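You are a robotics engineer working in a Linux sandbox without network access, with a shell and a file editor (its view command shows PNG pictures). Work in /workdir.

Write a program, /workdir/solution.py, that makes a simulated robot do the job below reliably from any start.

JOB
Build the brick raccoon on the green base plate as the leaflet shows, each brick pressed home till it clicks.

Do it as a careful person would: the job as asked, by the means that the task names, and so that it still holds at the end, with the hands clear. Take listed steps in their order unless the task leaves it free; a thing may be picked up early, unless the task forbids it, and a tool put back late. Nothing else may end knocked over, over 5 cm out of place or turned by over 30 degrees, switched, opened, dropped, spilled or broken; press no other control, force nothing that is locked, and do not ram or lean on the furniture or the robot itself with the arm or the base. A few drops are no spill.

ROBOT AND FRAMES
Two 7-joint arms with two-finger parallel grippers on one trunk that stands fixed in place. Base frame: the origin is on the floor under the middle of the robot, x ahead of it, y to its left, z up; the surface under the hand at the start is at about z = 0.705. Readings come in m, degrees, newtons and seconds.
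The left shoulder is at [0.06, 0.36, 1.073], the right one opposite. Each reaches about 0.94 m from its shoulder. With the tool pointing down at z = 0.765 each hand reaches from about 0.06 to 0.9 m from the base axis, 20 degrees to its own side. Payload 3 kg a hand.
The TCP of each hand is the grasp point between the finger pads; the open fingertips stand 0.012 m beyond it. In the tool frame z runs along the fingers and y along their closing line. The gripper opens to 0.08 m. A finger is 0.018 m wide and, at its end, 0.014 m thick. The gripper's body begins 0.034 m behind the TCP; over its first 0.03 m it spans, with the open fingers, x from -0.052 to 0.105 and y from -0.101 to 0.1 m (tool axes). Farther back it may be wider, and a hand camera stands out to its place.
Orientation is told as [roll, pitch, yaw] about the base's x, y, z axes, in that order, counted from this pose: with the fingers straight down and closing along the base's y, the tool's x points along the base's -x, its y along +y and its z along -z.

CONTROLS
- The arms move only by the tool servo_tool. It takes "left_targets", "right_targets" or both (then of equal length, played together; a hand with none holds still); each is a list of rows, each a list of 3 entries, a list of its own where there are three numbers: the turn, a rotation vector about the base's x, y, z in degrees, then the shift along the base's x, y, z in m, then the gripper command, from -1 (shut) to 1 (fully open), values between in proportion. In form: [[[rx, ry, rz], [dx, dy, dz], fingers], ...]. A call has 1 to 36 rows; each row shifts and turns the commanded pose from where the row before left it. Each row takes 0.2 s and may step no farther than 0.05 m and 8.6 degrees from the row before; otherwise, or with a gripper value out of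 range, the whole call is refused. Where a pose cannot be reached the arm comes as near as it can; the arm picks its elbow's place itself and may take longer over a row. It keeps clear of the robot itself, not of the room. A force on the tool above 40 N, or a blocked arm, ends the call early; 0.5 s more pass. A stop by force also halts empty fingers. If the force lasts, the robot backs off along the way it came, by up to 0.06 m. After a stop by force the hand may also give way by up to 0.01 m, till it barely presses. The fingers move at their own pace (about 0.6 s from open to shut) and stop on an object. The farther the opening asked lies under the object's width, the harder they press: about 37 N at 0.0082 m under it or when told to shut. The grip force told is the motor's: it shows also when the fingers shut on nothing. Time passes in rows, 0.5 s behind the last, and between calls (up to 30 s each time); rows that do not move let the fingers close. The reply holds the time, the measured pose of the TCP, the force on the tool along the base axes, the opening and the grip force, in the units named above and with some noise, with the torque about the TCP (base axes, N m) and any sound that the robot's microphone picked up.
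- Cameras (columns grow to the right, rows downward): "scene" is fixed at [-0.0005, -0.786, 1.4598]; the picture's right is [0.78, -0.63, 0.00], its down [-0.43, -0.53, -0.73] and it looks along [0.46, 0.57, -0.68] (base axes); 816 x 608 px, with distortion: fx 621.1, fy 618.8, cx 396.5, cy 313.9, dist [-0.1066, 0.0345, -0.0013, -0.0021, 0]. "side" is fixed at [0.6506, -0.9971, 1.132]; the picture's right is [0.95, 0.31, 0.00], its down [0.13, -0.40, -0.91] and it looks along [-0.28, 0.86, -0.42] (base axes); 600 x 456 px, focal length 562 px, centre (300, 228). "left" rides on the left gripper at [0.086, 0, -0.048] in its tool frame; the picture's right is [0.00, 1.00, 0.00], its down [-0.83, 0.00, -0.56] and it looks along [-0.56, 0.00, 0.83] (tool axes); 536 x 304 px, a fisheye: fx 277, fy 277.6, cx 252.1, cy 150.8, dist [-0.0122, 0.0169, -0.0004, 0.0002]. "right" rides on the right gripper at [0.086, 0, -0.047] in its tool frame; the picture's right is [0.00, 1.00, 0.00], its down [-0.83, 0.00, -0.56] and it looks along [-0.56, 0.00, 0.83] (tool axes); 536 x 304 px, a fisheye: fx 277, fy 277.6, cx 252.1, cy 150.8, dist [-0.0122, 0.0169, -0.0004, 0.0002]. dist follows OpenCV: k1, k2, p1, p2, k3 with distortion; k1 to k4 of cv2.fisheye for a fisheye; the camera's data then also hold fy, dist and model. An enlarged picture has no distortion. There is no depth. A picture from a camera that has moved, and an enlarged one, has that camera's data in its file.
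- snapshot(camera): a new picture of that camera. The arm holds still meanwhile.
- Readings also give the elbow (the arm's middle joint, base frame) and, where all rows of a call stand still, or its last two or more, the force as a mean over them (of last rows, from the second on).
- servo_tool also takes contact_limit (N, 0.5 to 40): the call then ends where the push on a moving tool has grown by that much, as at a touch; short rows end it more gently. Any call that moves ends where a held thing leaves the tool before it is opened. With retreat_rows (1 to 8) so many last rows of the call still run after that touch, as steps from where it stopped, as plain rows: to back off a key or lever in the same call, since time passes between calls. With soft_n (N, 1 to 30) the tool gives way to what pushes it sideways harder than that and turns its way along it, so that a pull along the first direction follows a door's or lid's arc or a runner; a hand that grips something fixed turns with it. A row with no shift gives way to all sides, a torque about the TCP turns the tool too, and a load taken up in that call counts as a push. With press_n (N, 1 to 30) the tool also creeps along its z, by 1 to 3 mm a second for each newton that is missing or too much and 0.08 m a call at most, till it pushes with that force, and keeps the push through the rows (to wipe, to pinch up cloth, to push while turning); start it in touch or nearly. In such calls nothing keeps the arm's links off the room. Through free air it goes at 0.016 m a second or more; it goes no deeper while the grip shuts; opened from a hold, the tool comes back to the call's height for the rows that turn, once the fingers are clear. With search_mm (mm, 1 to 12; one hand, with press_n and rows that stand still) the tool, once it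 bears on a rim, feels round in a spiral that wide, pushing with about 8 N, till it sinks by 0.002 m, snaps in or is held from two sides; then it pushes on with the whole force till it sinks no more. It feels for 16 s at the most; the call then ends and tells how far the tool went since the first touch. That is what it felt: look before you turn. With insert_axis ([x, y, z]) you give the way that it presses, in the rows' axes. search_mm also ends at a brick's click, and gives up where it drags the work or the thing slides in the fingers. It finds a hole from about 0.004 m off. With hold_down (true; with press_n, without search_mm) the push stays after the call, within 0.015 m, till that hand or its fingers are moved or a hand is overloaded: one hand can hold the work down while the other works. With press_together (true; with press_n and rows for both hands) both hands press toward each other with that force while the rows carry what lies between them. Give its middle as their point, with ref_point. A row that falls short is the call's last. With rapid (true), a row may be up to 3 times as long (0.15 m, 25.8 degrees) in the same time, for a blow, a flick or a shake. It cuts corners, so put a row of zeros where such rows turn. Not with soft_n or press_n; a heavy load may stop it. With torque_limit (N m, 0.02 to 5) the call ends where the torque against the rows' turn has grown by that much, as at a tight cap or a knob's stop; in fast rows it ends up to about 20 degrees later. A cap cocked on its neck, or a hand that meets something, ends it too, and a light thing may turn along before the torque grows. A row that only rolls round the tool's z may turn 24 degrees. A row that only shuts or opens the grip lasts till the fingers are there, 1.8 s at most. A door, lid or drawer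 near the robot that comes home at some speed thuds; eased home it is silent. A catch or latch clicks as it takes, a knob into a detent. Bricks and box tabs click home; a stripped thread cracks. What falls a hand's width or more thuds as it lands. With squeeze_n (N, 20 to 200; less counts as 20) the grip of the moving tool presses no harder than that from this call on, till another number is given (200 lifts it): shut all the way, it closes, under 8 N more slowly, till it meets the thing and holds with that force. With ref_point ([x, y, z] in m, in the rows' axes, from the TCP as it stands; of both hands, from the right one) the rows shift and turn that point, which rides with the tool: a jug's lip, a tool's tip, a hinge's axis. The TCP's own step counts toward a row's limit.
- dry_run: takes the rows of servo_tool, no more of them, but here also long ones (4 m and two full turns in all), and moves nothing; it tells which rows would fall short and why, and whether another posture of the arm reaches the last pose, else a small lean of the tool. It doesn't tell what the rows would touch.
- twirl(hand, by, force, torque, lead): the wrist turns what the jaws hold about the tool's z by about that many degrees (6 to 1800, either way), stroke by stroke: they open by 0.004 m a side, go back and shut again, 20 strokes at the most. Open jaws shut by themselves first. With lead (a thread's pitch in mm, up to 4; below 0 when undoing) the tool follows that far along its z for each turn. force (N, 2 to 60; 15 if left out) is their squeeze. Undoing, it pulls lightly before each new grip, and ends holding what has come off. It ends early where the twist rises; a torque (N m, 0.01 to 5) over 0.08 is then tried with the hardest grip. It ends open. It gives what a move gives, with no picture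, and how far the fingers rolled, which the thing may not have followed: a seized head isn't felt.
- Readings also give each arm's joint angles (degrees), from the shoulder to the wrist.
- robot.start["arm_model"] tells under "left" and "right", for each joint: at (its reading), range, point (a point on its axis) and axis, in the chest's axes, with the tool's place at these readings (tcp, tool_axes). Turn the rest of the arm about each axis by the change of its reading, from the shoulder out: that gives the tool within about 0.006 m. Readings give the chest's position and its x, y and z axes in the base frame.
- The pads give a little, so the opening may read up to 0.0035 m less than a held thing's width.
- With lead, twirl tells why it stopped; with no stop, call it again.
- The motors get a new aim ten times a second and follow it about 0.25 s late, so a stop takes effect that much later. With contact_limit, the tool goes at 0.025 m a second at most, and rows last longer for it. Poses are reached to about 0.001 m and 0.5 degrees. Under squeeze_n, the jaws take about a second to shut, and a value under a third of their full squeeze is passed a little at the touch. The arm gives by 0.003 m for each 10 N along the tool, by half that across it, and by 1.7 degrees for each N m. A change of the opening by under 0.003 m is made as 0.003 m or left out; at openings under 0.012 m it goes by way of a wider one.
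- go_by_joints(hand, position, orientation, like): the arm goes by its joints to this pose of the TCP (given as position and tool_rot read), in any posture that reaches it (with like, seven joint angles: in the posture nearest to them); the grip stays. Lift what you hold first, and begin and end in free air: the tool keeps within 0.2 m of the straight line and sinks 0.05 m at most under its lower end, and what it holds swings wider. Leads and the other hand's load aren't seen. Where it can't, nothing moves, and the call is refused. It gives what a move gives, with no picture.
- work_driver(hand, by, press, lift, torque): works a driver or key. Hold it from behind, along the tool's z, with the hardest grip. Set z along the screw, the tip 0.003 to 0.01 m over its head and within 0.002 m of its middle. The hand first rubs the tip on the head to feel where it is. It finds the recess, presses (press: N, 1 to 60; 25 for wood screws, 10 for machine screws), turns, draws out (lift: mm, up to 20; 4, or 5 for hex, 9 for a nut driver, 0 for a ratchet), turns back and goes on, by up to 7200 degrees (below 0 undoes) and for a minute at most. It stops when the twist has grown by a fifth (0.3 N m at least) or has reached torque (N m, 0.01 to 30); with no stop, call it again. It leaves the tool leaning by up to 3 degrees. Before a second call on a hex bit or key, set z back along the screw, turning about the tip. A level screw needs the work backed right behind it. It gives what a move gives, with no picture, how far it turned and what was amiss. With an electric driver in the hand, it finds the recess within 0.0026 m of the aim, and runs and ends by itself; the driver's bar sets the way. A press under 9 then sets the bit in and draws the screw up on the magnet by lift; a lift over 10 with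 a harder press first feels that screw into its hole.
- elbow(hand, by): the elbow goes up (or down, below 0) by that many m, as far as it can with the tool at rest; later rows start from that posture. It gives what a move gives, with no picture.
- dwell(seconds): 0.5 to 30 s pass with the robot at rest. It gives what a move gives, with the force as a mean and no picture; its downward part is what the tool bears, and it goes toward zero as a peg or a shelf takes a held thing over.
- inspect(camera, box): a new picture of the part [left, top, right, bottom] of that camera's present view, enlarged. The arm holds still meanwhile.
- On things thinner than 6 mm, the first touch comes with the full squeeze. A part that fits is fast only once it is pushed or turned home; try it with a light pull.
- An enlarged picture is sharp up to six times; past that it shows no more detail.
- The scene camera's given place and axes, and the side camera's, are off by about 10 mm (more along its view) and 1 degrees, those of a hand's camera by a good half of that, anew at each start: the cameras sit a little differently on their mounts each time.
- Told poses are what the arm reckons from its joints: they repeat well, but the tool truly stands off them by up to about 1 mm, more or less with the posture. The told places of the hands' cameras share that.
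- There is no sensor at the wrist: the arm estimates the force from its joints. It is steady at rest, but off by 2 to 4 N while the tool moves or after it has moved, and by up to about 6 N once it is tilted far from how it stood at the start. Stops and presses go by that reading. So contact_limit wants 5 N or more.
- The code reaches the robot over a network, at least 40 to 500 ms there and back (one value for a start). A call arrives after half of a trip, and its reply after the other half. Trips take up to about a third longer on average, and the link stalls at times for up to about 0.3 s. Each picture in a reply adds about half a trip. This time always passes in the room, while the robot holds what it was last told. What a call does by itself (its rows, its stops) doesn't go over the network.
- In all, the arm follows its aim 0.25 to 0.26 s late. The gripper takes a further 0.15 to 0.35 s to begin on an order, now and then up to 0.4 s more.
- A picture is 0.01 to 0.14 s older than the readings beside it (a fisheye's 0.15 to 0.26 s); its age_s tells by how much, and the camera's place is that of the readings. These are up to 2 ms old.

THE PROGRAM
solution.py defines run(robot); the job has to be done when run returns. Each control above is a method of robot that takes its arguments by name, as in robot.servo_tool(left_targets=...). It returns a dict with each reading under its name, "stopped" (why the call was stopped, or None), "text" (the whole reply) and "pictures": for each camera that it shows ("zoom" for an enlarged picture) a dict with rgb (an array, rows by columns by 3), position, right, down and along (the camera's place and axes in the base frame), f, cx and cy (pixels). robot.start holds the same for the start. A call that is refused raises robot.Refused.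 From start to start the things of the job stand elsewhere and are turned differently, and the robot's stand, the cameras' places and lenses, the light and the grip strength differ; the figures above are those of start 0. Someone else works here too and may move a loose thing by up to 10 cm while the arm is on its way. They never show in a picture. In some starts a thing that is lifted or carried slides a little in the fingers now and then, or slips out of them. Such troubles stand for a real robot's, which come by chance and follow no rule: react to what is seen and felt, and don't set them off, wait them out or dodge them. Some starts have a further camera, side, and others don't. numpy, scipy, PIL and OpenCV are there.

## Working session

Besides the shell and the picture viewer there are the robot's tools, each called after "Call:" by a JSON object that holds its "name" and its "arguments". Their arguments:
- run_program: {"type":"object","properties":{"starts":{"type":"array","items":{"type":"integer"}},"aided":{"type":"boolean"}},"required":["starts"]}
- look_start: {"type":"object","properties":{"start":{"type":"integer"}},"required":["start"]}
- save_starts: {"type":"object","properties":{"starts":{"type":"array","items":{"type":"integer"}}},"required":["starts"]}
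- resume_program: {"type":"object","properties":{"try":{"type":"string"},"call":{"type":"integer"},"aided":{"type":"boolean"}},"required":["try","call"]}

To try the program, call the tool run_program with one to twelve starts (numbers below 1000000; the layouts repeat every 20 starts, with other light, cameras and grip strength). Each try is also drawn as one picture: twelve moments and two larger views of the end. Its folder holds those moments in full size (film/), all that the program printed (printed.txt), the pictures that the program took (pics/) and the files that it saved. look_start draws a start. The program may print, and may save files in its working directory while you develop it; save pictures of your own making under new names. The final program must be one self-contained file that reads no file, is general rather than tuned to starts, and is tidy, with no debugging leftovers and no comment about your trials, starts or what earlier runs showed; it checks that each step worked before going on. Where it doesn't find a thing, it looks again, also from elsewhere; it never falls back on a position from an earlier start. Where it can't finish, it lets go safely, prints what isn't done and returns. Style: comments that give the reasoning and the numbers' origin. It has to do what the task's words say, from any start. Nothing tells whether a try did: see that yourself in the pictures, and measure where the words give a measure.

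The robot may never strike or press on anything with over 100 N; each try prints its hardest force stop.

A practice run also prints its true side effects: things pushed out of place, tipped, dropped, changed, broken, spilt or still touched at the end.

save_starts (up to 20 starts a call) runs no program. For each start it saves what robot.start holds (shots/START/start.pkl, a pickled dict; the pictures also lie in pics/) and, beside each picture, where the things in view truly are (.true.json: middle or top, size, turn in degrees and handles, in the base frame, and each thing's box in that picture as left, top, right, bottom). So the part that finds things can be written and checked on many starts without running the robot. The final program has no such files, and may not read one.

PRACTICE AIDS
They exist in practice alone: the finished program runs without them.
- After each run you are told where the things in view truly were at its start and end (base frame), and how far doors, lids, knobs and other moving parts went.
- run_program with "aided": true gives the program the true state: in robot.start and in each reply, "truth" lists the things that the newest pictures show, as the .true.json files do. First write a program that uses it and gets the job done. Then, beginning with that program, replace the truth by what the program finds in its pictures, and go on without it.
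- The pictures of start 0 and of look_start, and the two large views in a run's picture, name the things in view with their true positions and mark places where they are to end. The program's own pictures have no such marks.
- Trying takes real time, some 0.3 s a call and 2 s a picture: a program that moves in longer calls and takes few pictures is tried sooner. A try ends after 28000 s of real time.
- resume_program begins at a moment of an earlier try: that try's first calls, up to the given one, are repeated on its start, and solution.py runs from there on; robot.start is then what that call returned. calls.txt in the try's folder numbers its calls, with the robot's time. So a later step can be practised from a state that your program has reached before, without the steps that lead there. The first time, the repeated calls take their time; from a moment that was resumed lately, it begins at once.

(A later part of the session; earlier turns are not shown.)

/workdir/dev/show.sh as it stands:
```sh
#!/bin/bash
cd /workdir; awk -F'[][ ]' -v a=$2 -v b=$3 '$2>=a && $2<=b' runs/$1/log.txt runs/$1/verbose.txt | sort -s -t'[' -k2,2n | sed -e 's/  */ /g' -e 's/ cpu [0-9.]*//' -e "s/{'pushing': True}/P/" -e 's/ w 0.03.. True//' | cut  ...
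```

Call:
{"name": "run_program", "arguments": {"starts": [350,351,352,353,354,355,356,357,358,359]}}

```text
start 350: the program ran to its end; ended at 937 s after 532 calls; force stops 0; side effects: none; picture: runs/064_start350/film.png
truly, at the start (base frame, m): green base plate middle [0.659, 0.022, 0.71], turned 153.0 degrees; black two-by-three brick middle [0.64, -0.253, 0.722], turned -91.0 degrees; black two-by-three brick middle [0.618, -0.379, 0.722], turned 5.0 degrees; grey two-by-two brick middle [0.579, 0.271, 0.722], turned 87.0 degrees; grey two-by-six brick middle [0.511, -0.214, 0.722], turned 89.0 degrees; black two-by-two brick middle [0.426, 0.331, 0.717], turned -90.0 degrees; grey two-by-two brick middle [0.566, 0.486, 0.717], turned 2.0 degrees; white two-by-two brick middle [0.52, -0.063, 0.717], turned -42.0 degrees; grey two-by-two brick middle [0.642, -0.32, 0.722], turned -159.0 degrees; grey two-by-two brick middle [0.641, -0.178, 0.722], turned -94.0 degrees; grey two-by-two sloped brick middle [0.479, 0.523, 0.717], turned -45.0 degrees; white two-by-two brick middle [0.435, 0.14, 0.717], turned 50.0 degrees; grey two-by-two sloped brick middle [0.543, -0.378, 0.722], turned -84.0 degrees; black two-by-two sloped brick middle [0.573, -0.309, 0.722], turned 94.0 degrees; white two-by-six brick middle [0.642, 0.241, 0.722], turned -89.0 degrees; black two-by-two brick middle [0.509, -0.301, 0.722], turned -100.0 degrees
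truly, at the end (base frame, m): green base plate middle [0.665, 0.022, 0.71], turned 153.0 degrees; black two-by-three brick middle [0.654, 0.036, 0.723], turned -117.0 degrees; black two-by-three brick middle [0.711, 0.007, 0.723], turned -117.0 degrees; grey two-by-two brick middle [0.608, 0.051, 0.762], turned 63.0 degrees; grey two-by-six brick middle [0.679, 0.014, 0.838], turned 153.0 degrees; black two-by-two brick middle [0.608, 0.051, 0.742], turned -117.0 degrees; grey two-by-two brick middle [0.65, 0.029, 0.762], turned -27.0 degrees; white two-by-two brick middle [0.679, 0.014, 0.761], turned 63.0 degrees; grey two-by-two brick middle [0.679, 0.014, 0.819], turned -27.0 degrees; grey two-by-two brick middle [0.707, 0.0, 0.761], turned -27.0 degrees; grey two-by-two sloped brick middle [0.65, 0.029, 0.781], turned 153.0 degrees; white two-by-two brick middle [0.679, 0.014, 0.781], turned 153.0 degrees; grey two-by-two sloped brick middle [0.707, 0.0, 0.781], turned -27.0 degrees; black two-by-two sloped brick middle [0.707, 0.0, 0.858], turned 153.0 degrees; white two-by-six brick middle [0.679, 0.014, 0.8], turned -27.0 degrees; black two-by-two brick middle [0.707, 0.0, 0.819], turned -27.0 degrees
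The raccoon is built; all its bricks have clicked.

start 351: the program ran to its end; ended at 177 s after 63 calls; force stops 0; side effects: none; picture: runs/064_start351/film.png
truly, at the start (base frame, m): green base plate middle [0.709, 0.011, 0.71], turned -148.0 degrees; black two-by-three brick middle [0.69, -0.253, 0.722], turned -91.0 degrees; black two-by-three brick middle [0.549, -0.193, 0.722], turned -85.0 degrees; grey two-by-two brick middle [0.629, 0.271, 0.722], turned 87.0 degrees; grey two-by-six brick middle [0.502, -0.022, 0.717], turned -80.0 degrees; black two-by-two brick middle [0.697, 0.334, 0.722], turned -91.0 degrees; grey two-by-two brick middle [0.545, 0.457, 0.717], turned -4.0 degrees; white two-by-two brick middle [0.686, -0.412, 0.722], turned -138.0 degrees; grey two-by-two brick middle [0.56, -0.411, 0.722], turned 140.0 degrees; grey two-by-two brick middle [0.583, -0.048, 0.717], turned 7.0 degrees; grey two-by-two sloped brick middle [0.681, 0.466, 0.717], turned -156.0 degrees; white two-by-two brick middle [0.482, 0.358, 0.717], turned -40.0 degrees; grey two-by-two sloped brick middle [0.484, -0.356, 0.717], turned -161.0 degrees; black two-by-two sloped brick middle [0.623, -0.309, 0.722], turned 94.0 degrees; white two-by-six brick middle [0.691, 0.241, 0.722], turned -89.0 degrees; black two-by-two brick middle [0.565, -0.474, 0.717], turned 14.0 degrees
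truly, at the end (base frame, m): green base plate middle [0.635, -0.108, 0.721], turned 56.0 degrees; black two-by-three brick middle [0.634, -0.096, 0.736], turned 134.0 degrees; black two-by-three brick middle [0.546, -0.199, 0.722], turned -85.0 degrees; grey two-by-two brick middle [0.629, 0.271, 0.722], turned 87.0 degrees; grey two-by-six brick middle [0.502, -0.022, 0.717], turned -80.0 degrees; black two-by-two brick middle [0.697, 0.334, 0.722], turned -91.0 degrees; grey two-by-two brick middle [0.545, 0.457, 0.717], turned -4.0 degrees; white two-by-two brick middle [0.686, -0.412, 0.722], turned -138.0 degrees; grey two-by-two brick middle [0.56, -0.411, 0.722], turned 140.0 degrees; grey two-by-two brick middle [0.583, -0.048, 0.717], turned 7.0 degrees; grey two-by-two sloped brick middle [0.681, 0.466, 0.717], turned -156.0 degrees; white two-by-two brick middle [0.482, 0.358, 0.717], turned -40.0 degrees; grey two-by-two sloped brick middle [0.484, -0.356, 0.717], turned -161.0 degrees; black two-by-two sloped brick middle [0.623, -0.309, 0.722], turned 94.0 degrees; white two-by-six brick middle [0.691, 0.241, 0.722], turned -89.0 degrees; black two-by-two brick middle [0.565, -0.474, 0.717], turned 14.0 degrees
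Not finished: the plate was not found again.
Not built: step 2: black 2x3 at stud -3.
Not built: step 2: black 2x3 at stud +1.
Not built: step 2: grey 2x2 at stud +4.
Not built: step 3: grey 2x6 at stud -1.
Not built: step 3: black 2x2 at stud +4.
Not built: step 4: white 2x2 at stud -1.
Not built: step 4: grey 2x2 at stud -3.
Not built: step 4: grey 2x2 at stud +1.
Not built: step 4: grey 2x2 at stud +4.
Not built: step 5: white 2x2 at stud -1.
Not built: step 5: grey slope at stud -3.
Not built: step 5: grey slope at stud +1.
Not built: step 5: black slope at stud +4.
Not built: step 6: white 2x6 at stud -1.
Not built: step 7: grey 2x2 at stud -1.
Not built: step 7: black 2x2 at stud -3.
Not built: step 7: black 2x2 at stud +1.
Not built: step 8: grey 2x6 at stud -1.
Not built: step 9: black slope at stud -3.
Not built: step 9: black slope at stud +1.

start 352: the program ran to its end; ended at 979 s after 542 calls; force stops 0; side effects: none; picture: runs/064_start352/film.png
truly, at the start (base frame, m): green base plate middle [0.658, 0.077, 0.71], turned 28.0 degrees; black two-by-three brick middle [0.64, -0.203, 0.722], turned -91.0 degrees; black two-by-three brick middle [0.676, -0.272, 0.722], turned -121.0 degrees; grey two-by-two brick middle [0.579, 0.321, 0.722], turned 87.0 degrees; grey two-by-six brick middle [0.531, -0.146, 0.722], turned -176.0 degrees; black two-by-two brick middle [0.529, 0.282, 0.722], turned -84.0 degrees; grey two-by-two brick middle [0.653, 0.582, 0.717], turned 13.0 degrees; white two-by-two brick middle [0.514, -0.472, 0.717], turned 139.0 degrees; grey two-by-two brick middle [0.664, -0.347, 0.722], turned 175.0 degrees; grey two-by-two brick middle [0.641, -0.128, 0.722], turned -94.0 degrees; grey two-by-two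 sloped brick middle [0.524, 0.417, 0.722], turned 177.0 degrees; white two-by-two brick middle [0.577, 0.26, 0.722], turned 89.0 degrees; grey two-by-two sloped brick middle [0.571, -0.349, 0.722], turned -127.0 degrees; black two-by-two sloped brick middle [0.573, -0.259, 0.722], turned 94.0 degrees; white two-by-six brick middle [0.642, 0.291, 0.722], turned -89.0 degrees; black two-by-two brick middle [0.529, -0.06, 0.717], turned -173.0 degrees
truly, at the end (base frame, m): green base plate middle [0.666, 0.077, 0.71], turned 27.0 degrees; black two-by-three brick middle [0.705, 0.105, 0.723], turned -63.0 degrees; black two-by-three brick middle [0.648, 0.077, 0.723], turned -63.0 degrees; grey two-by-two brick middle [0.608, 0.048, 0.723], turned -63.0 degrees; grey two-by-six brick middle [0.68, 0.084, 0.838], turned -154.0 degrees; black two-by-two brick middle [0.708, 0.098, 0.819], turned -64.0 degrees; grey two-by-two brick middle [0.651, 0.07, 0.762], turned -154.0 degrees; white two-by-two brick middle [0.68, 0.084, 0.781], turned 116.0 degrees; grey two-by-two brick middle [0.68, 0.084, 0.819], turned 116.0 degrees; grey two-by-two brick middle [0.608, 0.048, 0.762], turned -153.0 degrees; grey two-by-two sloped brick middle [0.708, 0.098, 0.781], turned 26.0 degrees; white two-by-two brick middle [0.68, 0.084, 0.761], turned -63.0 degrees; grey two-by-two sloped brick middle [0.651, 0.07, 0.781], turned -154.0 degrees; black two-by-two sloped brick middle [0.708, 0.098, 0.858], turned -154.0 degrees; white two-by-six brick middle [0.68, 0.084, 0.8], turned 26.0 degrees; black two-by-two brick middle [0.608, 0.048, 0.742], turned 117.0 degrees
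The raccoon is built; all its bricks have clicked.

start 353: the program ran to its end; ended at 1045 s after 601 calls; force stops 0; side effects: none; picture: runs/064_start353/film.png
truly, at the start (base frame, m): green base plate middle [0.638, -0.093, 0.71], turned -27.0 degrees; black two-by-three brick middle [0.64, -0.303, 0.722], turned -91.0 degrees; black two-by-three brick middle [0.649, -0.382, 0.722], turned -148.0 degrees; grey two-by-two brick middle [0.587, 0.272, 0.722], turned 8.0 degrees; grey two-by-six brick middle [0.437, -0.172, 0.717], turned -99.0 degrees; black two-by-two brick middle [0.616, 0.497, 0.717], turned 126.0 degrees; grey two-by-two brick middle [0.515, 0.436, 0.717], turned 16.0 degrees; white two-by-two brick middle [0.535, -0.515, 0.717], turned 135.0 degrees; grey two-by-two brick middle [0.493, -0.015, 0.717], turned 136.0 degrees; grey two-by-two brick middle [0.497, -0.128, 0.717], turned -103.0 degrees; grey two-by-two sloped brick middle [0.432, 0.37, 0.717], turned -133.0 degrees; white two-by-two brick middle [0.52, 0.359, 0.722], turned -64.0 degrees; grey two-by-two sloped brick middle [0.541, -0.215, 0.722], turned 23.0 degrees; black two-by-two sloped brick middle [0.558, -0.355, 0.722], turned 17.0 degrees; white two-by-six brick middle [0.642, 0.191, 0.722], turned -89.0 degrees; black two-by-two brick middle [0.625, -0.221, 0.722], turned 19.0 degrees
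truly, at the end (base frame, m): green base plate middle [0.644, -0.095, 0.71], turned -26.0 degrees; black two-by-three brick middle [0.691, -0.109, 0.723], turned -116.0 degrees; black two-by-three brick middle [0.633, -0.081, 0.723], turned -116.0 degrees; grey two-by-two brick middle [0.587, -0.067, 0.762], turned -116.0 degrees; grey two-by-six brick middle [0.659, -0.102, 0.838], turned -27.0 degrees; black two-by-two brick middle [0.63, -0.088, 0.819], turned 63.0 degrees; grey two-by-two brick middle [0.63, -0.088, 0.762], turned -26.0 degrees; white two-by-two brick middle [0.658, -0.102, 0.781], turned -26.0 degrees; grey two-by-two brick middle [0.687, -0.117, 0.761], turned 64.0 degrees; grey two-by-two brick middle [0.587, -0.067, 0.723], turned 64.0 degrees; grey two-by-two sloped brick middle [0.63, -0.088, 0.781], turned 153.0 degrees; white two-by-two brick middle [0.658, -0.102, 0.761], turned 154.0 degrees; grey two-by-two sloped brick middle [0.687, -0.117, 0.781], turned -26.0 degrees; black two-by-two sloped brick middle [0.587, -0.067, 0.781], turned 154.0 degrees; white two-by-six brick middle [0.658, -0.102, 0.8], turned -27.0 degrees; black two-by-two brick middle [0.587, -0.067, 0.742], turned -116.0 degrees
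The raccoon is built; all its bricks have clicked.

start 354: the program ran to its end; ended at 1191 s after 564 calls; force stops 0; side effects: none; picture: runs/064_start354/film.png
truly, at the start (base frame, m): green base plate middle [0.74, -0.028, 0.71], turned 123.0 degrees; black two-by-three brick middle [0.74, -0.303, 0.722], turned -91.0 degrees; black two-by-three brick middle [0.675, -0.446, 0.722], turned -171.0 degrees; grey two-by-two brick middle [0.679, 0.221, 0.722], turned 87.0 degrees; grey two-by-six brick middle [0.593, -0.282, 0.722], turned 69.0 degrees; black two-by-two brick middle [0.602, 0.159, 0.722], turned -116.0 degrees; grey two-by-two brick middle [0.533, 0.288, 0.717], turned 48.0 degrees; white two-by-two brick middle [0.729, -0.551, 0.717], turned -126.0 degrees; grey two-by-two brick middle [0.531, 0.055, 0.717], turned -68.0 degrees; grey two-by-two brick middle [0.612, -0.126, 0.717], turned -47.0 degrees; grey two-by-two sloped brick middle [0.609, 0.463, 0.717], turned 35.0 degrees; white two-by-two brick middle [0.609, 0.24, 0.722], turned -37.0 degrees; grey two-by-two sloped brick middle [0.578, -0.571, 0.717], turned 150.0 degrees; black two-by-two sloped brick middle [0.673, -0.359, 0.722], turned 94.0 degrees; white two-by-six brick middle [0.742, 0.191, 0.722], turned -89.0 degrees; black two-by-two brick middle [0.745, -0.445, 0.722], turned 127.0 degrees
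truly, at the end (base frame, m): green base plate middle [0.743, -0.024, 0.71], turned 124.0 degrees; black two-by-three brick middle [0.709, 0.012, 0.723], turned -146.0 degrees; black two-by-three brick middle [0.745, -0.041, 0.723], turned -146.0 degrees; grey two-by-two brick middle [0.778, -0.077, 0.762], turned -146.0 degrees; grey two-by-six brick middle [0.734, -0.01, 0.838], turned 124.0 degrees; black two-by-two brick middle [0.716, 0.016, 0.819], turned -146.0 degrees; grey two-by-two brick middle [0.734, -0.01, 0.819], turned -56.0 degrees; white two-by-two brick middle [0.734, -0.01, 0.761], turned -146.0 degrees; grey two-by-two brick middle [0.716, 0.016, 0.761], turned -146.0 degrees; grey two-by-two brick middle [0.778, -0.077, 0.723], turned 34.0 degrees; grey two-by-two sloped brick middle [0.716, 0.016, 0.781], turned 124.0 degrees; white two-by-two brick middle [0.734, -0.01, 0.781], turned -56.0 degrees; grey two-by-two sloped brick middle [0.752, -0.037, 0.781], turned -56.0 degrees; black two-by-two sloped brick middle [0.778, -0.077, 0.781], turned -56.0 degrees; white two-by-six brick middle [0.734, -0.01, 0.8], turned -56.0 degrees; black two-by-two brick middle [0.778, -0.077, 0.742], turned -56.0 degrees
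The raccoon is built; all its bricks have clicked.

start 355: the program ran to its end; ended at 893 s after 529 calls; force stops 0; side effects: none; picture: runs/064_start355/film.png
truly, at the start (base frame, m): green base plate middle [0.522, 0.06, 0.71], turned 77.0 degrees; black two-by-three brick middle [0.535, -0.274, 0.722], turned 81.0 degrees; black two-by-three brick middle [0.563, -0.361, 0.722], turned -155.0 degrees; grey two-by-two brick middle [0.479, 0.321, 0.722], turned 87.0 degrees; grey two-by-six brick middle [0.39, 0.076, 0.717], turned 180.0 degrees; black two-by-two brick middle [0.537, 0.569, 0.717], turned -104.0 degrees; grey two-by-two brick middle [0.438, 0.439, 0.722], turned 175.0 degrees; white two-by-two brick middle [0.389, -0.273, 0.722], turned 141.0 degrees; grey two-by-two brick middle [0.394, -0.445, 0.717], turned -98.0 degrees; grey two-by-two brick middle [0.503, -0.125, 0.722], turned -54.0 degrees; grey two-by-two sloped brick middle [0.366, 0.53, 0.717], turned 8.0 degrees; white two-by-two brick middle [0.329, 0.434, 0.717], turned -171.0 degrees; grey two-by-two sloped brick middle [0.496, -0.449, 0.717], turned -42.0 degrees; black two-by-two sloped brick middle [0.473, -0.259, 0.722], turned 94.0 degrees; white two-by-six brick middle [0.542, 0.291, 0.722], turned -89.0 degrees; black two-by-two brick middle [0.444, -0.144, 0.722], turned -121.0 degrees
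truly, at the end (base frame, m): green base plate middle [0.527, 0.058, 0.71], turned 76.0 degrees; black two-by-three brick middle [0.523, 0.009, 0.723], turned 166.0 degrees; black two-by-three brick middle [0.538, 0.071, 0.723], turned -14.0 degrees; grey two-by-two brick middle [0.515, 0.011, 0.761], turned 76.0 degrees; grey two-by-six brick middle [0.523, 0.042, 0.742], turned 76.0 degrees; black two-by-two brick middle [0.542, 0.12, 0.742], turned 76.0 degrees; grey two-by-two brick middle [0.531, 0.073, 0.761], turned 166.0 degrees; white two-by-two brick middle [0.523, 0.042, 0.781], turned 166.0 degrees; grey two-by-two brick middle [0.543, 0.12, 0.761], turned -104.0 degrees; grey two-by-two brick middle [0.523, 0.042, 0.819], turned -14.0 degrees; grey two-by-two sloped brick middle [0.531, 0.073, 0.781], turned 76.0 degrees; white two-by-two brick middle [0.523, 0.042, 0.761], turned 76.0 degrees; grey two-by-two sloped brick middle [0.515, 0.011, 0.781], turned -104.0 degrees; black two-by-two sloped brick middle [0.543, 0.12, 0.781], turned 76.0 degrees; white two-by-six brick middle [0.523, 0.042, 0.8], turned -104.0 degrees; black two-by-two brick middle [0.515, 0.011, 0.819], turned -104.0 degrees
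The raccoon is built; all its bricks have clicked.

start 356: the program ran to its end; ended at 1002 s after 566 calls; force stops 1, the hardest at 40 N; side effects: none; picture: runs/064_start356/film.png
truly, at the start (base frame, m): green base plate middle [0.724, 0.123, 0.71], turned 53.0 degrees; black two-by-three brick middle [0.74, -0.153, 0.722], turned -91.0 degrees; black two-by-three brick middle [0.563, -0.006, 0.717], turned -19.0 degrees; grey two-by-two brick middle [0.694, 0.358, 0.722], turned -79.0 degrees; grey two-by-six brick middle [0.567, 0.099, 0.717], turned 141.0 degrees; black two-by-two brick middle [0.722, 0.498, 0.722], turned 115.0 degrees; grey two-by-two brick middle [0.711, 0.589, 0.717], turned -165.0 degrees; white two-by-two brick middle [0.683, -0.381, 0.717], turned -179.0 degrees; grey two-by-two brick middle [0.672, -0.081, 0.722], turned -87.0 degrees; grey two-by-two brick middle [0.607, -0.079, 0.722], turned 98.0 degrees; grey two-by-two sloped brick middle [0.628, 0.587, 0.717], turned -12.0 degrees; white two-by-two brick middle [0.641, 0.306, 0.722], turned 9.0 degrees; grey two-by-two sloped brick middle [0.763, -0.23, 0.722], turned -176.0 degrees; black two-by-two sloped brick middle [0.683, -0.228, 0.722], turned -125.0 degrees; white two-by-six brick middle [0.742, 0.341, 0.722], turned -89.0 degrees; black two-by-two brick middle [0.596, -0.426, 0.717], turned 22.0 degrees
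truly, at the end (base frame, m): green base plate middle [0.723, 0.12, 0.71], turned 53.0 degrees; black two-by-three brick middle [0.739, 0.128, 0.723], turned -37.0 degrees; black two-by-three brick middle [0.7, 0.076, 0.723], turned -37.0 degrees; grey two-by-two brick middle [0.694, 0.081, 0.761], turned 143.0 degrees; grey two-by-six brick middle [0.713, 0.107, 0.742], turned 53.0 degrees; black two-by-two brick middle [0.761, 0.171, 0.742], turned 53.0 degrees; grey two-by-two brick middle [0.761, 0.171, 0.761], turned 53.0 degrees; white two-by-two brick middle [0.713, 0.107, 0.781], turned 143.0 degrees; grey two-by-two brick middle [0.732, 0.132, 0.761], turned -127.0 degrees; grey two-by-two brick middle [0.713, 0.107, 0.819], turned 143.0 degrees; grey two-by-two sloped brick middle [0.694, 0.081, 0.781], turned -127.0 degrees; white two-by-two brick middle [0.713, 0.107, 0.761], turned -127.0 degrees; grey two-by-two sloped brick middle [0.732, 0.132, 0.781], turned 53.0 degrees; black two-by-two sloped brick middle [0.732, 0.132, 0.858], turned -127.0 degrees; white two-by-six brick middle [0.713, 0.107, 0.8], turned -127.0 degrees; black two-by-two brick middle [0.694, 0.081, 0.819], turned 53.0 degrees
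The raccoon is built; all its bricks have clicked.

start 357: the program ran to its end; ended at 932 s after 505 calls; force stops 1, the hardest at 40 N; side effects: none; picture: runs/064_start357/film.png
truly, at the start (base frame, m): green base plate middle [0.602, -0.022, 0.71], turned -68.0 degrees; black two-by-three brick middle [0.59, -0.253, 0.722], turned -91.0 degrees; black two-by-three brick middle [0.399, -0.488, 0.717], turned -86.0 degrees; grey two-by-two brick middle [0.529, 0.271, 0.722], turned 87.0 degrees; grey two-by-six brick middle [0.486, -0.179, 0.722], turned 22.0 degrees; black two-by-two brick middle [0.579, 0.517, 0.717], turned -102.0 degrees; grey two-by-two brick middle [0.481, 0.391, 0.722], turned -9.0 degrees; white two-by-two brick middle [0.602, -0.386, 0.722], turned 55.0 degrees; grey two-by-two brick middle [0.401, -0.031, 0.717], turned -160.0 degrees; grey two-by-two brick middle [0.438, 0.049, 0.717], turned -28.0 degrees; grey two-by-two sloped brick middle [0.501, 0.202, 0.722], turned 167.0 degrees; white two-by-two brick middle [0.389, 0.136, 0.717], turned -163.0 degrees; grey two-by-two sloped brick middle [0.481, -0.41, 0.722], turned 115.0 degrees; black two-by-two sloped brick middle [0.517, -0.326, 0.722], turned -29.0 degrees; white two-by-six brick middle [0.592, 0.241, 0.722], turned -89.0 degrees; black two-by-two brick middle [0.478, -0.007, 0.717], turned 169.0 degrees
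truly, at the end (base frame, m): green base plate middle [0.609, -0.021, 0.71], turned -67.0 degrees; black two-by-three brick middle [0.583, 0.02, 0.723], turned -157.0 degrees; black two-by-three brick middle [0.608, -0.039, 0.723], turned -157.0 degrees; grey two-by-two brick middle [0.603, -0.006, 0.819], turned 23.0 degrees; grey two-by-six brick middle [0.603, -0.006, 0.838], turned 113.0 degrees; black two-by-two brick middle [0.616, -0.036, 0.819], turned 113.0 degrees; grey two-by-two brick middle [0.634, -0.08, 0.762], turned 23.0 degrees; white two-by-two brick middle [0.603, -0.006, 0.761], turned 23.0 degrees; grey two-by-two brick middle [0.591, 0.023, 0.761], turned -67.0 degrees; grey two-by-two brick middle [0.634, -0.08, 0.723], turned 23.0 degrees; grey two-by-two sloped brick middle [0.591, 0.023, 0.781], turned 113.0 degrees; white two-by-two brick middle [0.603, -0.006, 0.781], turned 113.0 degrees; grey two-by-two sloped brick middle [0.616, -0.036, 0.781], turned -67.0 degrees; black two-by-two sloped brick middle [0.634, -0.08, 0.781], turned -67.0 degrees; white two-by-six brick middle [0.603, -0.006, 0.8], turned -67.0 degrees; black two-by-two brick middle [0.634, -0.08, 0.742], turned -157.0 degrees
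The raccoon is built; all its bricks have clicked.

start 358: the program ran to its end; ended at 882 s after 518 calls; force stops 0; side effects: none; picture: runs/064_start358/film.png
truly, at the start (base frame, m): green base plate middle [0.697, -0.062, 0.71], turned 28.0 degrees; black two-by-three brick middle [0.69, -0.303, 0.722], turned -91.0 degrees; black two-by-three brick middle [0.679, -0.429, 0.722], turned -179.0 degrees; grey two-by-two brick middle [0.629, 0.221, 0.722], turned 87.0 degrees; grey two-by-six brick middle [0.582, -0.231, 0.722], turned -168.0 degrees; black two-by-two brick middle [0.644, 0.471, 0.717], turned 160.0 degrees; grey two-by-two brick middle [0.602, 0.367, 0.722], turned -171.0 degrees; white two-by-two brick middle [0.48, -0.461, 0.717], turned -54.0 degrees; grey two-by-two brick middle [0.536, -0.002, 0.717], turned 18.0 degrees; grey two-by-two brick middle [0.537, -0.081, 0.717], turned -79.0 degrees; grey two-by-two sloped brick middle [0.563, 0.454, 0.717], turned 118.0 degrees; white two-by-two brick middle [0.579, 0.171, 0.722], turned -18.0 degrees; grey two-by-two sloped brick middle [0.537, -0.402, 0.722], turned -64.0 degrees; black two-by-two sloped brick middle [0.623, -0.359, 0.722], turned 94.0 degrees; white two-by-six brick middle [0.692, 0.191, 0.722], turned -89.0 degrees; black two-by-two brick middle [0.539, -0.142, 0.717], turned -100.0 degrees
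truly, at the end (base frame, m): green base plate middle [0.703, -0.059, 0.71], turned 25.0 degrees; black two-by-three brick middle [0.743, -0.031, 0.723], turned -65.0 degrees; black two-by-three brick middle [0.685, -0.058, 0.723], turned -65.0 degrees; grey two-by-two brick middle [0.645, -0.086, 0.761], turned -155.0 degrees; grey two-by-six brick middle [0.718, -0.052, 0.838], turned -155.0 degrees; black two-by-two brick middle [0.689, -0.066, 0.819], turned -65.0 degrees; grey two-by-two brick middle [0.718, -0.052, 0.819], turned 115.0 degrees; white two-by-two brick middle [0.718, -0.052, 0.781], turned -65.0 degrees; grey two-by-two brick middle [0.747, -0.038, 0.762], turned 25.0 degrees; grey two-by-two brick middle [0.645, -0.086, 0.723], turned -65.0 degrees; grey two-by-two sloped brick middle [0.689, -0.066, 0.781], turned -155.0 degrees; white two-by-two brick middle [0.718, -0.052, 0.762], turned -65.0 degrees; grey two-by-two sloped brick middle [0.747, -0.038, 0.781], turned 25.0 degrees; black two-by-two sloped brick middle [0.747, -0.039, 0.858], turned -155.0 degrees; white two-by-six brick middle [0.718, -0.052, 0.8], turned 25.0 degrees; black two-by-two brick middle [0.645, -0.086, 0.742], turned -155.0 degrees
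The raccoon is built; all its bricks have clicked.

start 359: the program ran to its end; ended at 980 s after 552 calls; force stops 1, the hardest at 40 N; side effects: none; picture: runs/064_start359/film.png
truly, at the start (base frame, m): green base plate middle [0.695, 0.045, 0.71], turned -155.0 degrees; black two-by-three brick middle [0.69, -0.253, 0.722], turned -91.0 degrees; black two-by-three brick middle [0.586, -0.187, 0.722], turned 132.0 degrees; grey two-by-two brick middle [0.629, 0.271, 0.722], turned 87.0 degrees; grey two-by-six brick middle [0.695, -0.18, 0.722], turned 154.0 degrees; black two-by-two brick middle [0.527, 0.5, 0.717], turned 32.0 degrees; grey two-by-two brick middle [0.486, 0.346, 0.717], turned 176.0 degrees; white two-by-two brick middle [0.627, -0.371, 0.722], turned 87.0 degrees; grey two-by-two brick middle [0.524, -0.091, 0.717], turned -44.0 degrees; grey two-by-two brick middle [0.541, 0.079, 0.717], turned 162.0 degrees; grey two-by-two sloped brick middle [0.707, 0.542, 0.717], turned 53.0 degrees; white two-by-two brick middle [0.627, 0.21, 0.722], turned 89.0 degrees; grey two-by-two sloped brick middle [0.557, -0.284, 0.722], turned 155.0 degrees; black two-by-two sloped brick middle [0.623, -0.309, 0.722], turned 94.0 degrees; white two-by-six brick middle [0.691, 0.241, 0.722], turned -89.0 degrees; black two-by-two brick middle [0.705, -0.386, 0.722], turned 173.0 degrees
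truly, at the end (base frame, m): green base plate middle [0.703, 0.042, 0.71], turned -155.0 degrees; black two-by-three brick middle [0.663, 0.015, 0.723], turned -65.0 degrees; black two-by-three brick middle [0.721, 0.042, 0.723], turned 115.0 degrees; grey two-by-two brick middle [0.718, 0.049, 0.762], turned 25.0 degrees; grey two-by-six brick middle [0.689, 0.035, 0.838], turned -155.0 degrees; black two-by-two brick middle [0.761, 0.069, 0.742], turned 25.0 degrees; grey two-by-two brick middle [0.689, 0.035, 0.819], turned 115.0 degrees; white two-by-two brick middle [0.689, 0.036, 0.781], turned 25.0 degrees; grey two-by-two brick middle [0.761, 0.069, 0.761], turned 115.0 degrees; grey two-by-two brick middle [0.761, 0.069, 0.723], turned -65.0 degrees; grey two-by-two sloped brick middle [0.66, 0.022, 0.781], turned -155.0 degrees; white two-by-two brick middle [0.689, 0.036, 0.762], turned 115.0 degrees; grey two-by-two sloped brick middle [0.718, 0.049, 0.781], turned 25.0 degrees; black two-by-two sloped brick middle [0.718, 0.049, 0.858], turned -155.0 degrees; white two-by-six brick middle [0.689, 0.036, 0.8], turned -155.0 degrees; black two-by-two brick middle [0.718, 0.049, 0.819], turned 115.0 degrees
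The raccoon is built; all its bricks have clicked.
```

```bash
cd /workdir && bash dev/show.sh 064_start351 36 70 210 | sed -e 's/ M \[[^]]*\]//'
```

```text
[36 68s] notice [('grey', '2x6', 0.8, 0.81), ('white', '2x6', 0.8, 1.19), ('grey', '2x2', 0.76, 0.76), ('grey', '2x2', 0.75, 0.75), ('grey', '2x2', 0.7, 0.74)] patches 2 missing [('black', '2x3'), ('black', '2x
[36 68s] notice [('black', '2x2', 0.82, 0.24), ('white', '2x2', 0.82, 1.23), ('white', '2x6', 0.8, 1.2), ('grey', '2x6', 0.8, 0.7), ('black', 'slope', 0.78, 0.25), ('black', 'slope', 0.71, 0.23), ('grey', '2x2'
[36 68s] notice [('black', '2x2', 0.82, 0.27), ('black', 'slope', 0.81, 0.3), ('white', '2x2', 0.77, 1.42), ('grey', 'slope', 0.74, 0.76), ('grey', '2x2', 0.73, 0.71), ('black', 'slope', 0.67, 0.27)] patches 7 
[36 68s] notice [('black', '2x3', 0.85, 0.27), ('black', '2x3', 0.83, 0.3), ('grey', '2x2', 0.81, 0.71), ('grey', '2x6', 0.74, 0.68), ('grey', '2x2', 0.72, 0.73)] patches 2 missing [('grey', '2x2'), ('black', '
[36 68s] notice [('black', '2x2', 0.9, 0.35), ('black', '2x3', 0.88, 0.25), ('white', '2x2', 0.85, 1.22), ('black', '2x3', 0.85, 0.25), ('black', 'slope', 0.8, 0.27), ('grey', 'slope', 0.77, 0.85), ('black', '2
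[36 68s] notice [('black', 'slope', 0.9, 0.23), ('black', '2x2', 0.84, 0.22), ('white', '2x2', 0.81, 1.25)] patches 2 missing []
[36 68s] survey 20 missing [] trays ['(0.6401 -0.2908 0.7046 y0.0)', '(0.6446 0.2897 0.7046 y0.0)'] plate (0.7096 0.0107 0.7046 y32.0)
[36 68s] == FILL step 2: black 2x3 at stud -3
[36 68s] PLAN step 2: black 2x3 at stud -3 -> ('right', 'black', '2x3', '(0.6897 -0.2530 0.7094 y89.0)', 'grip', [0.0, 0.0, 19.5], 'open 41', 'cost 0.0', 'slot')
[37 103s] right 16 {} tool [ 689.4 -253.5 819.9] aim-tool [ 0.18 0.31 -0.64] [ 0.06 -0.07 0.1 ] F [-1.4 -0.6 -0.4] w 0.041 True J 0
[38 103s] notice [('black', '2x3', 0.89, 0.26)] patches 1 missing []
[38 103s] PLAN step 2: black 2x3 at stud -3 -> ('right', 'black', '2x3', '(0.6898 -0.2529 0.7093 y89.0)', 'grip', [0.0, 0.0, 19.5], 'open 41', 'cost 0.0', 'slot')
[39 106s] right 5 {} tool [ 689.9 -252.8 755. ] aim-tool [-0.03 -0.06 -0.22] [ 0.06 -0.07 0.15] F [ 0.1 -1.4 0.5] w 0.041 True J 0
[40 108s] right 2 {'contact_limit': 9} tool [ 689.8 -252.9 728.9] aim-tool [ 0.03 0.01 -0.09] [ 0. 0.13 -0.11] F [ 0.7 0.8 -0.1] w 0.041 True J 0
[41 110s] pick True w 0.0307
[41 110s] right 2 {} tool [ 689.8 -252.9 728.9] aim-tool [ 0.02 0.01 -0.06] [ 0. 0.08 -0.07] F [0.7 0.8 0. ] J 0
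[42 112s] right 10 {} tool [672.9 -21.2 760.4] aim-tool [ 0.16 -0.2 0.07] [0.02 0.09 0.05] F [ 1. -0.3 -1. ] J 0
[43 112s] held q 0.81 [-0.15 0.19 -0.65] mm rot [-0.01 -0. 0.02]
[43 112s] track {} ('q 0.84', '(0.7092 0.0102 0.7047 y31.9)', 'tilt', [0.06, 0.02], 'last 0.84')
[44 115s] servo right 3 {'contact_limit': 8} pos [0.6732, -0.0213, 0.746] F [-0.1, -1.6, 0.5] w 0.024 stopped in row 3 (right hand): the force on the tool changed by as much as was asked; the commanded pose now
[44 115s] right 3 {'contact_limit': 8} tool [673.2 -21.3 746. ] aim-tool [0. 0. 0.] [0. 0. 0.] F [-0.1 -1.6 0.5] w 0.024 False J 0
[45 120s] right 22 {} tool [ 655.6 -14. 1008.5] aim-tool [ 0.23 -0.54 0.72] [ 0.18 0.07 -0.13] F [ 0.7 -0.4 0.2] w 0.024 True J 0
[46 120s] track {} None
[46 120s] track {'wide': True} None
[47 126s] right 7 {} tool [ 617.1 66.4 1008.6] aim-tool [ 0.22 -0.3 0.66] [-0.06 -0.07 -0.11] F [ 0.4 0.6 -0.2] w 0.024 True J 0
[48 126s] track {} None
[48 126s] track {'wide': True} None
[49 132s] right 10 {} tool [ 694.6 -96.5 1009.3] aim-tool [-0.02 -0.08 0.2 ] [ 0.12 0.06 -0.04] F [ 0. -0.4 -0.3] w 0.024 True J 0
[50 132s] track {} None
[50 132s] track {'wide': True} None
[51 138s] right 13 {} tool [634.6 -94.7 758.9] aim-tool [-0.4 -0.06 -0.29] [ 0.09 0. -0.07] F [-0.3 -0.4 2.1] w 0.024 True J 0
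[52 142s] right 13 {} tool [ 654.3 -94.3 1009.8] aim-tool [ 0.2 -0.26 -0.12] [ 0.06 -0.13 0.11] F [1.2 0.1 1. ] w 0.08 True J 0
[53 142s] track {} None
[53 142s] track {'wide': True} None
[53 142s] notice [('black', '2x3', 0.85, 0.32), ('grey', '2x2', 0.79, 0.81), ('grey', '2x6', 0.78, 0.7), ('black', '2x3', 0.57, 0.27)] patches 3 missing []
[54 154s] right 16 {} tool [596.1 -8.4 874.9] aim-tool [-0.31 0.34 0.55] [-0.17 0.06 0.01] F [ 0.2 -0.6 -0.5] w 0.08 True J 0
[56 158s] right 16 {} tool [ 549.1 -134.3 875.1] aim-tool [-0.43 -0.13 0.42] [0.06 0.17 0.12] F [0.7 0.1 0.7] w 0.08 True J 0
[58 162s] right 16 {} tool [ 675.6 -181.4 875.1] aim-tool [-0.35 -0.19 0.42] [ 0.06 0.03 -0.03] F [ 0.6 -0.9 0.7] w 0.08 True J 0
[60 166s] right 16 {} tool [721.8 -55.2 874.6] aim-tool [0.3 0.08 0.74] [-0. -0.14 -0.02] F [ 0.2 -1.8 0.5] w 0.08 True J 0
[61 168s] elbow {'hand': 'right', 'by': 0.2} [9, 55, 25, 64, -20, 74, -170] [0.722, -0.0548, 0.8752] right hand out of reach, approached as far as the arm can: row 1
[62 168s] STUDY [ 0.635 -0.095 0.714] [('black', '2x3', 0.78, [0.6341, -0.0962, 0.7342], 'down', [-0.08, 0.08, -0.99], 'STRAY')] missing []
[62 168s] SEARCH done, missing []
[62 168s] LOST handled
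[62 168s] REGRIP put aside
[63 176s] right 29 {} tool [ 419.4 -500.2 1050.8] aim-tool [ 0.39 0.13 -0.52] [ 0. 0. -0.2] F [ 1.9 -0.3 0.9] w 0.08 True J 0
```

View /workdir/runs/064_start351/film.png

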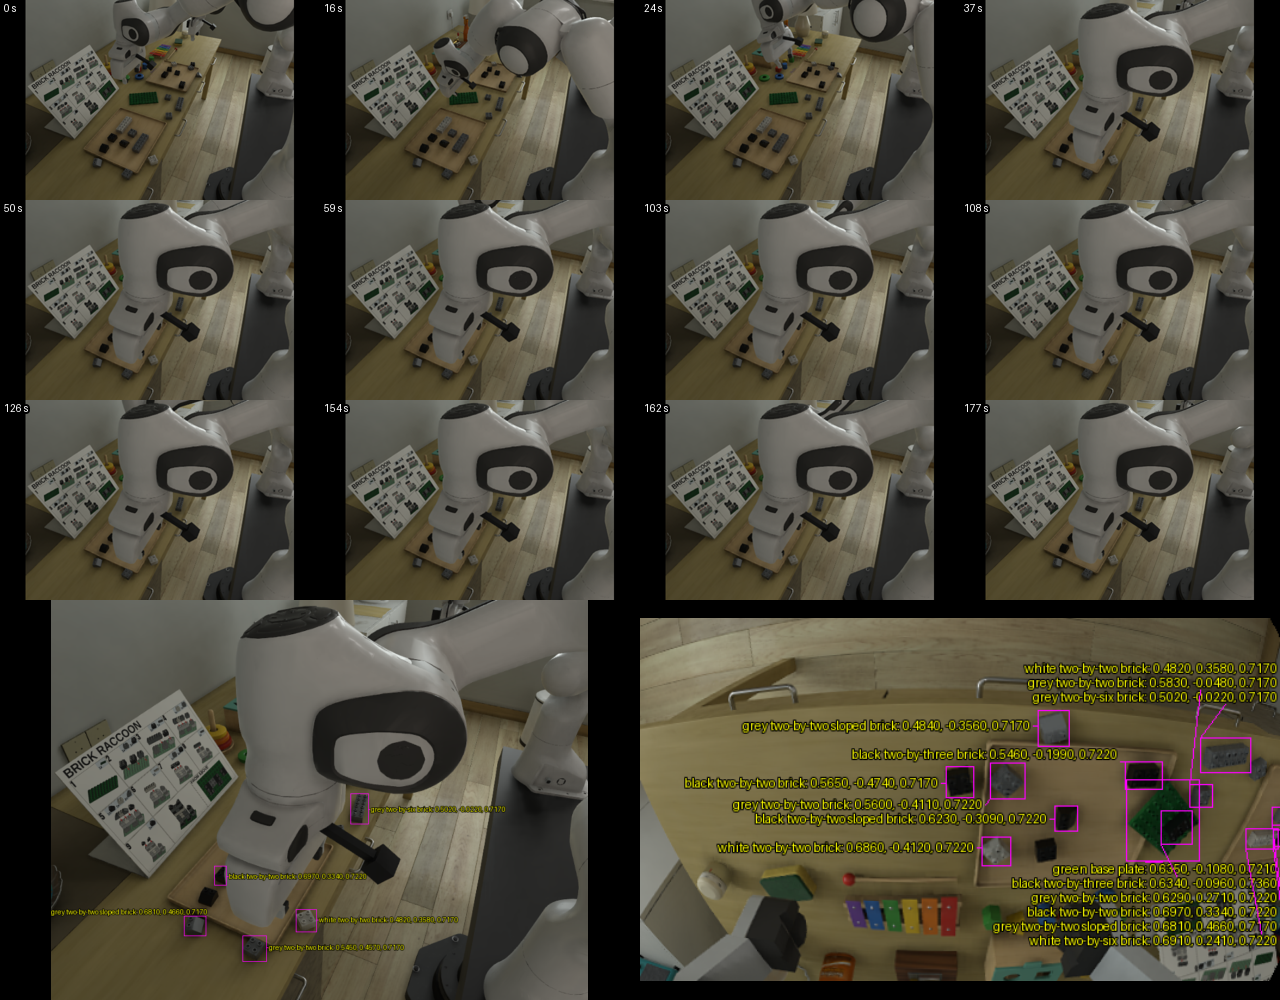

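```bash
cd /workdir && ls runs/064_start351/pics | grep -v json | tail -12 | tr '\n' ' '; python - <<'E'
import glob,cv2,numpy as np
fs=sorted(f for f in glob.glob('/workdir/runs/064_start351/pics/*.png') if 'zoom' in f)
print(fs[-12:])
ims=[cv2.resize(cv2.imread(f),(420,420)) for f in fs[-9:-6]]
cv2.imwrite('/workdir/view/a.png',np.clip(np.hstack(ims)*1.6,0,255).astype(np.uint8))
E
```

```text
043_zoom.png 045_zoom.png 048_zoom.png 054_zoom.png 058_zoom.png 061_zoom.png 063_zoom.png 067_zoom.png 070_zoom.png 072_zoom.png 075_zoom.png 078_zoom.png ['/workdir/runs/064_start351/pics/043_zoom.png', '/workdir/runs/064_start351/pics/045_zoom.png', '/workdir/runs/064_start351/pics/048_zoom.png', '/workdir/runs/064_start351/pics/054_zoom.png', '/workdir/runs/064_start351/pics/058_zoom.png', '/workdir/runs/064_start351/pics/061_zoom.png', '/workdir/runs/064_start351/pics/063_zoom.png', '/workdir/runs/064_start351/pics/067_zoom.png', '/workdir/runs/064_start351/pics/070_zoom.png', '/workdir/runs/064_start351/pics/072_zoom.png', '/workdir/runs/064_start351/pics/075_zoom.png', '/workdir/runs/064_start351/pics/078_zoom.png']
```

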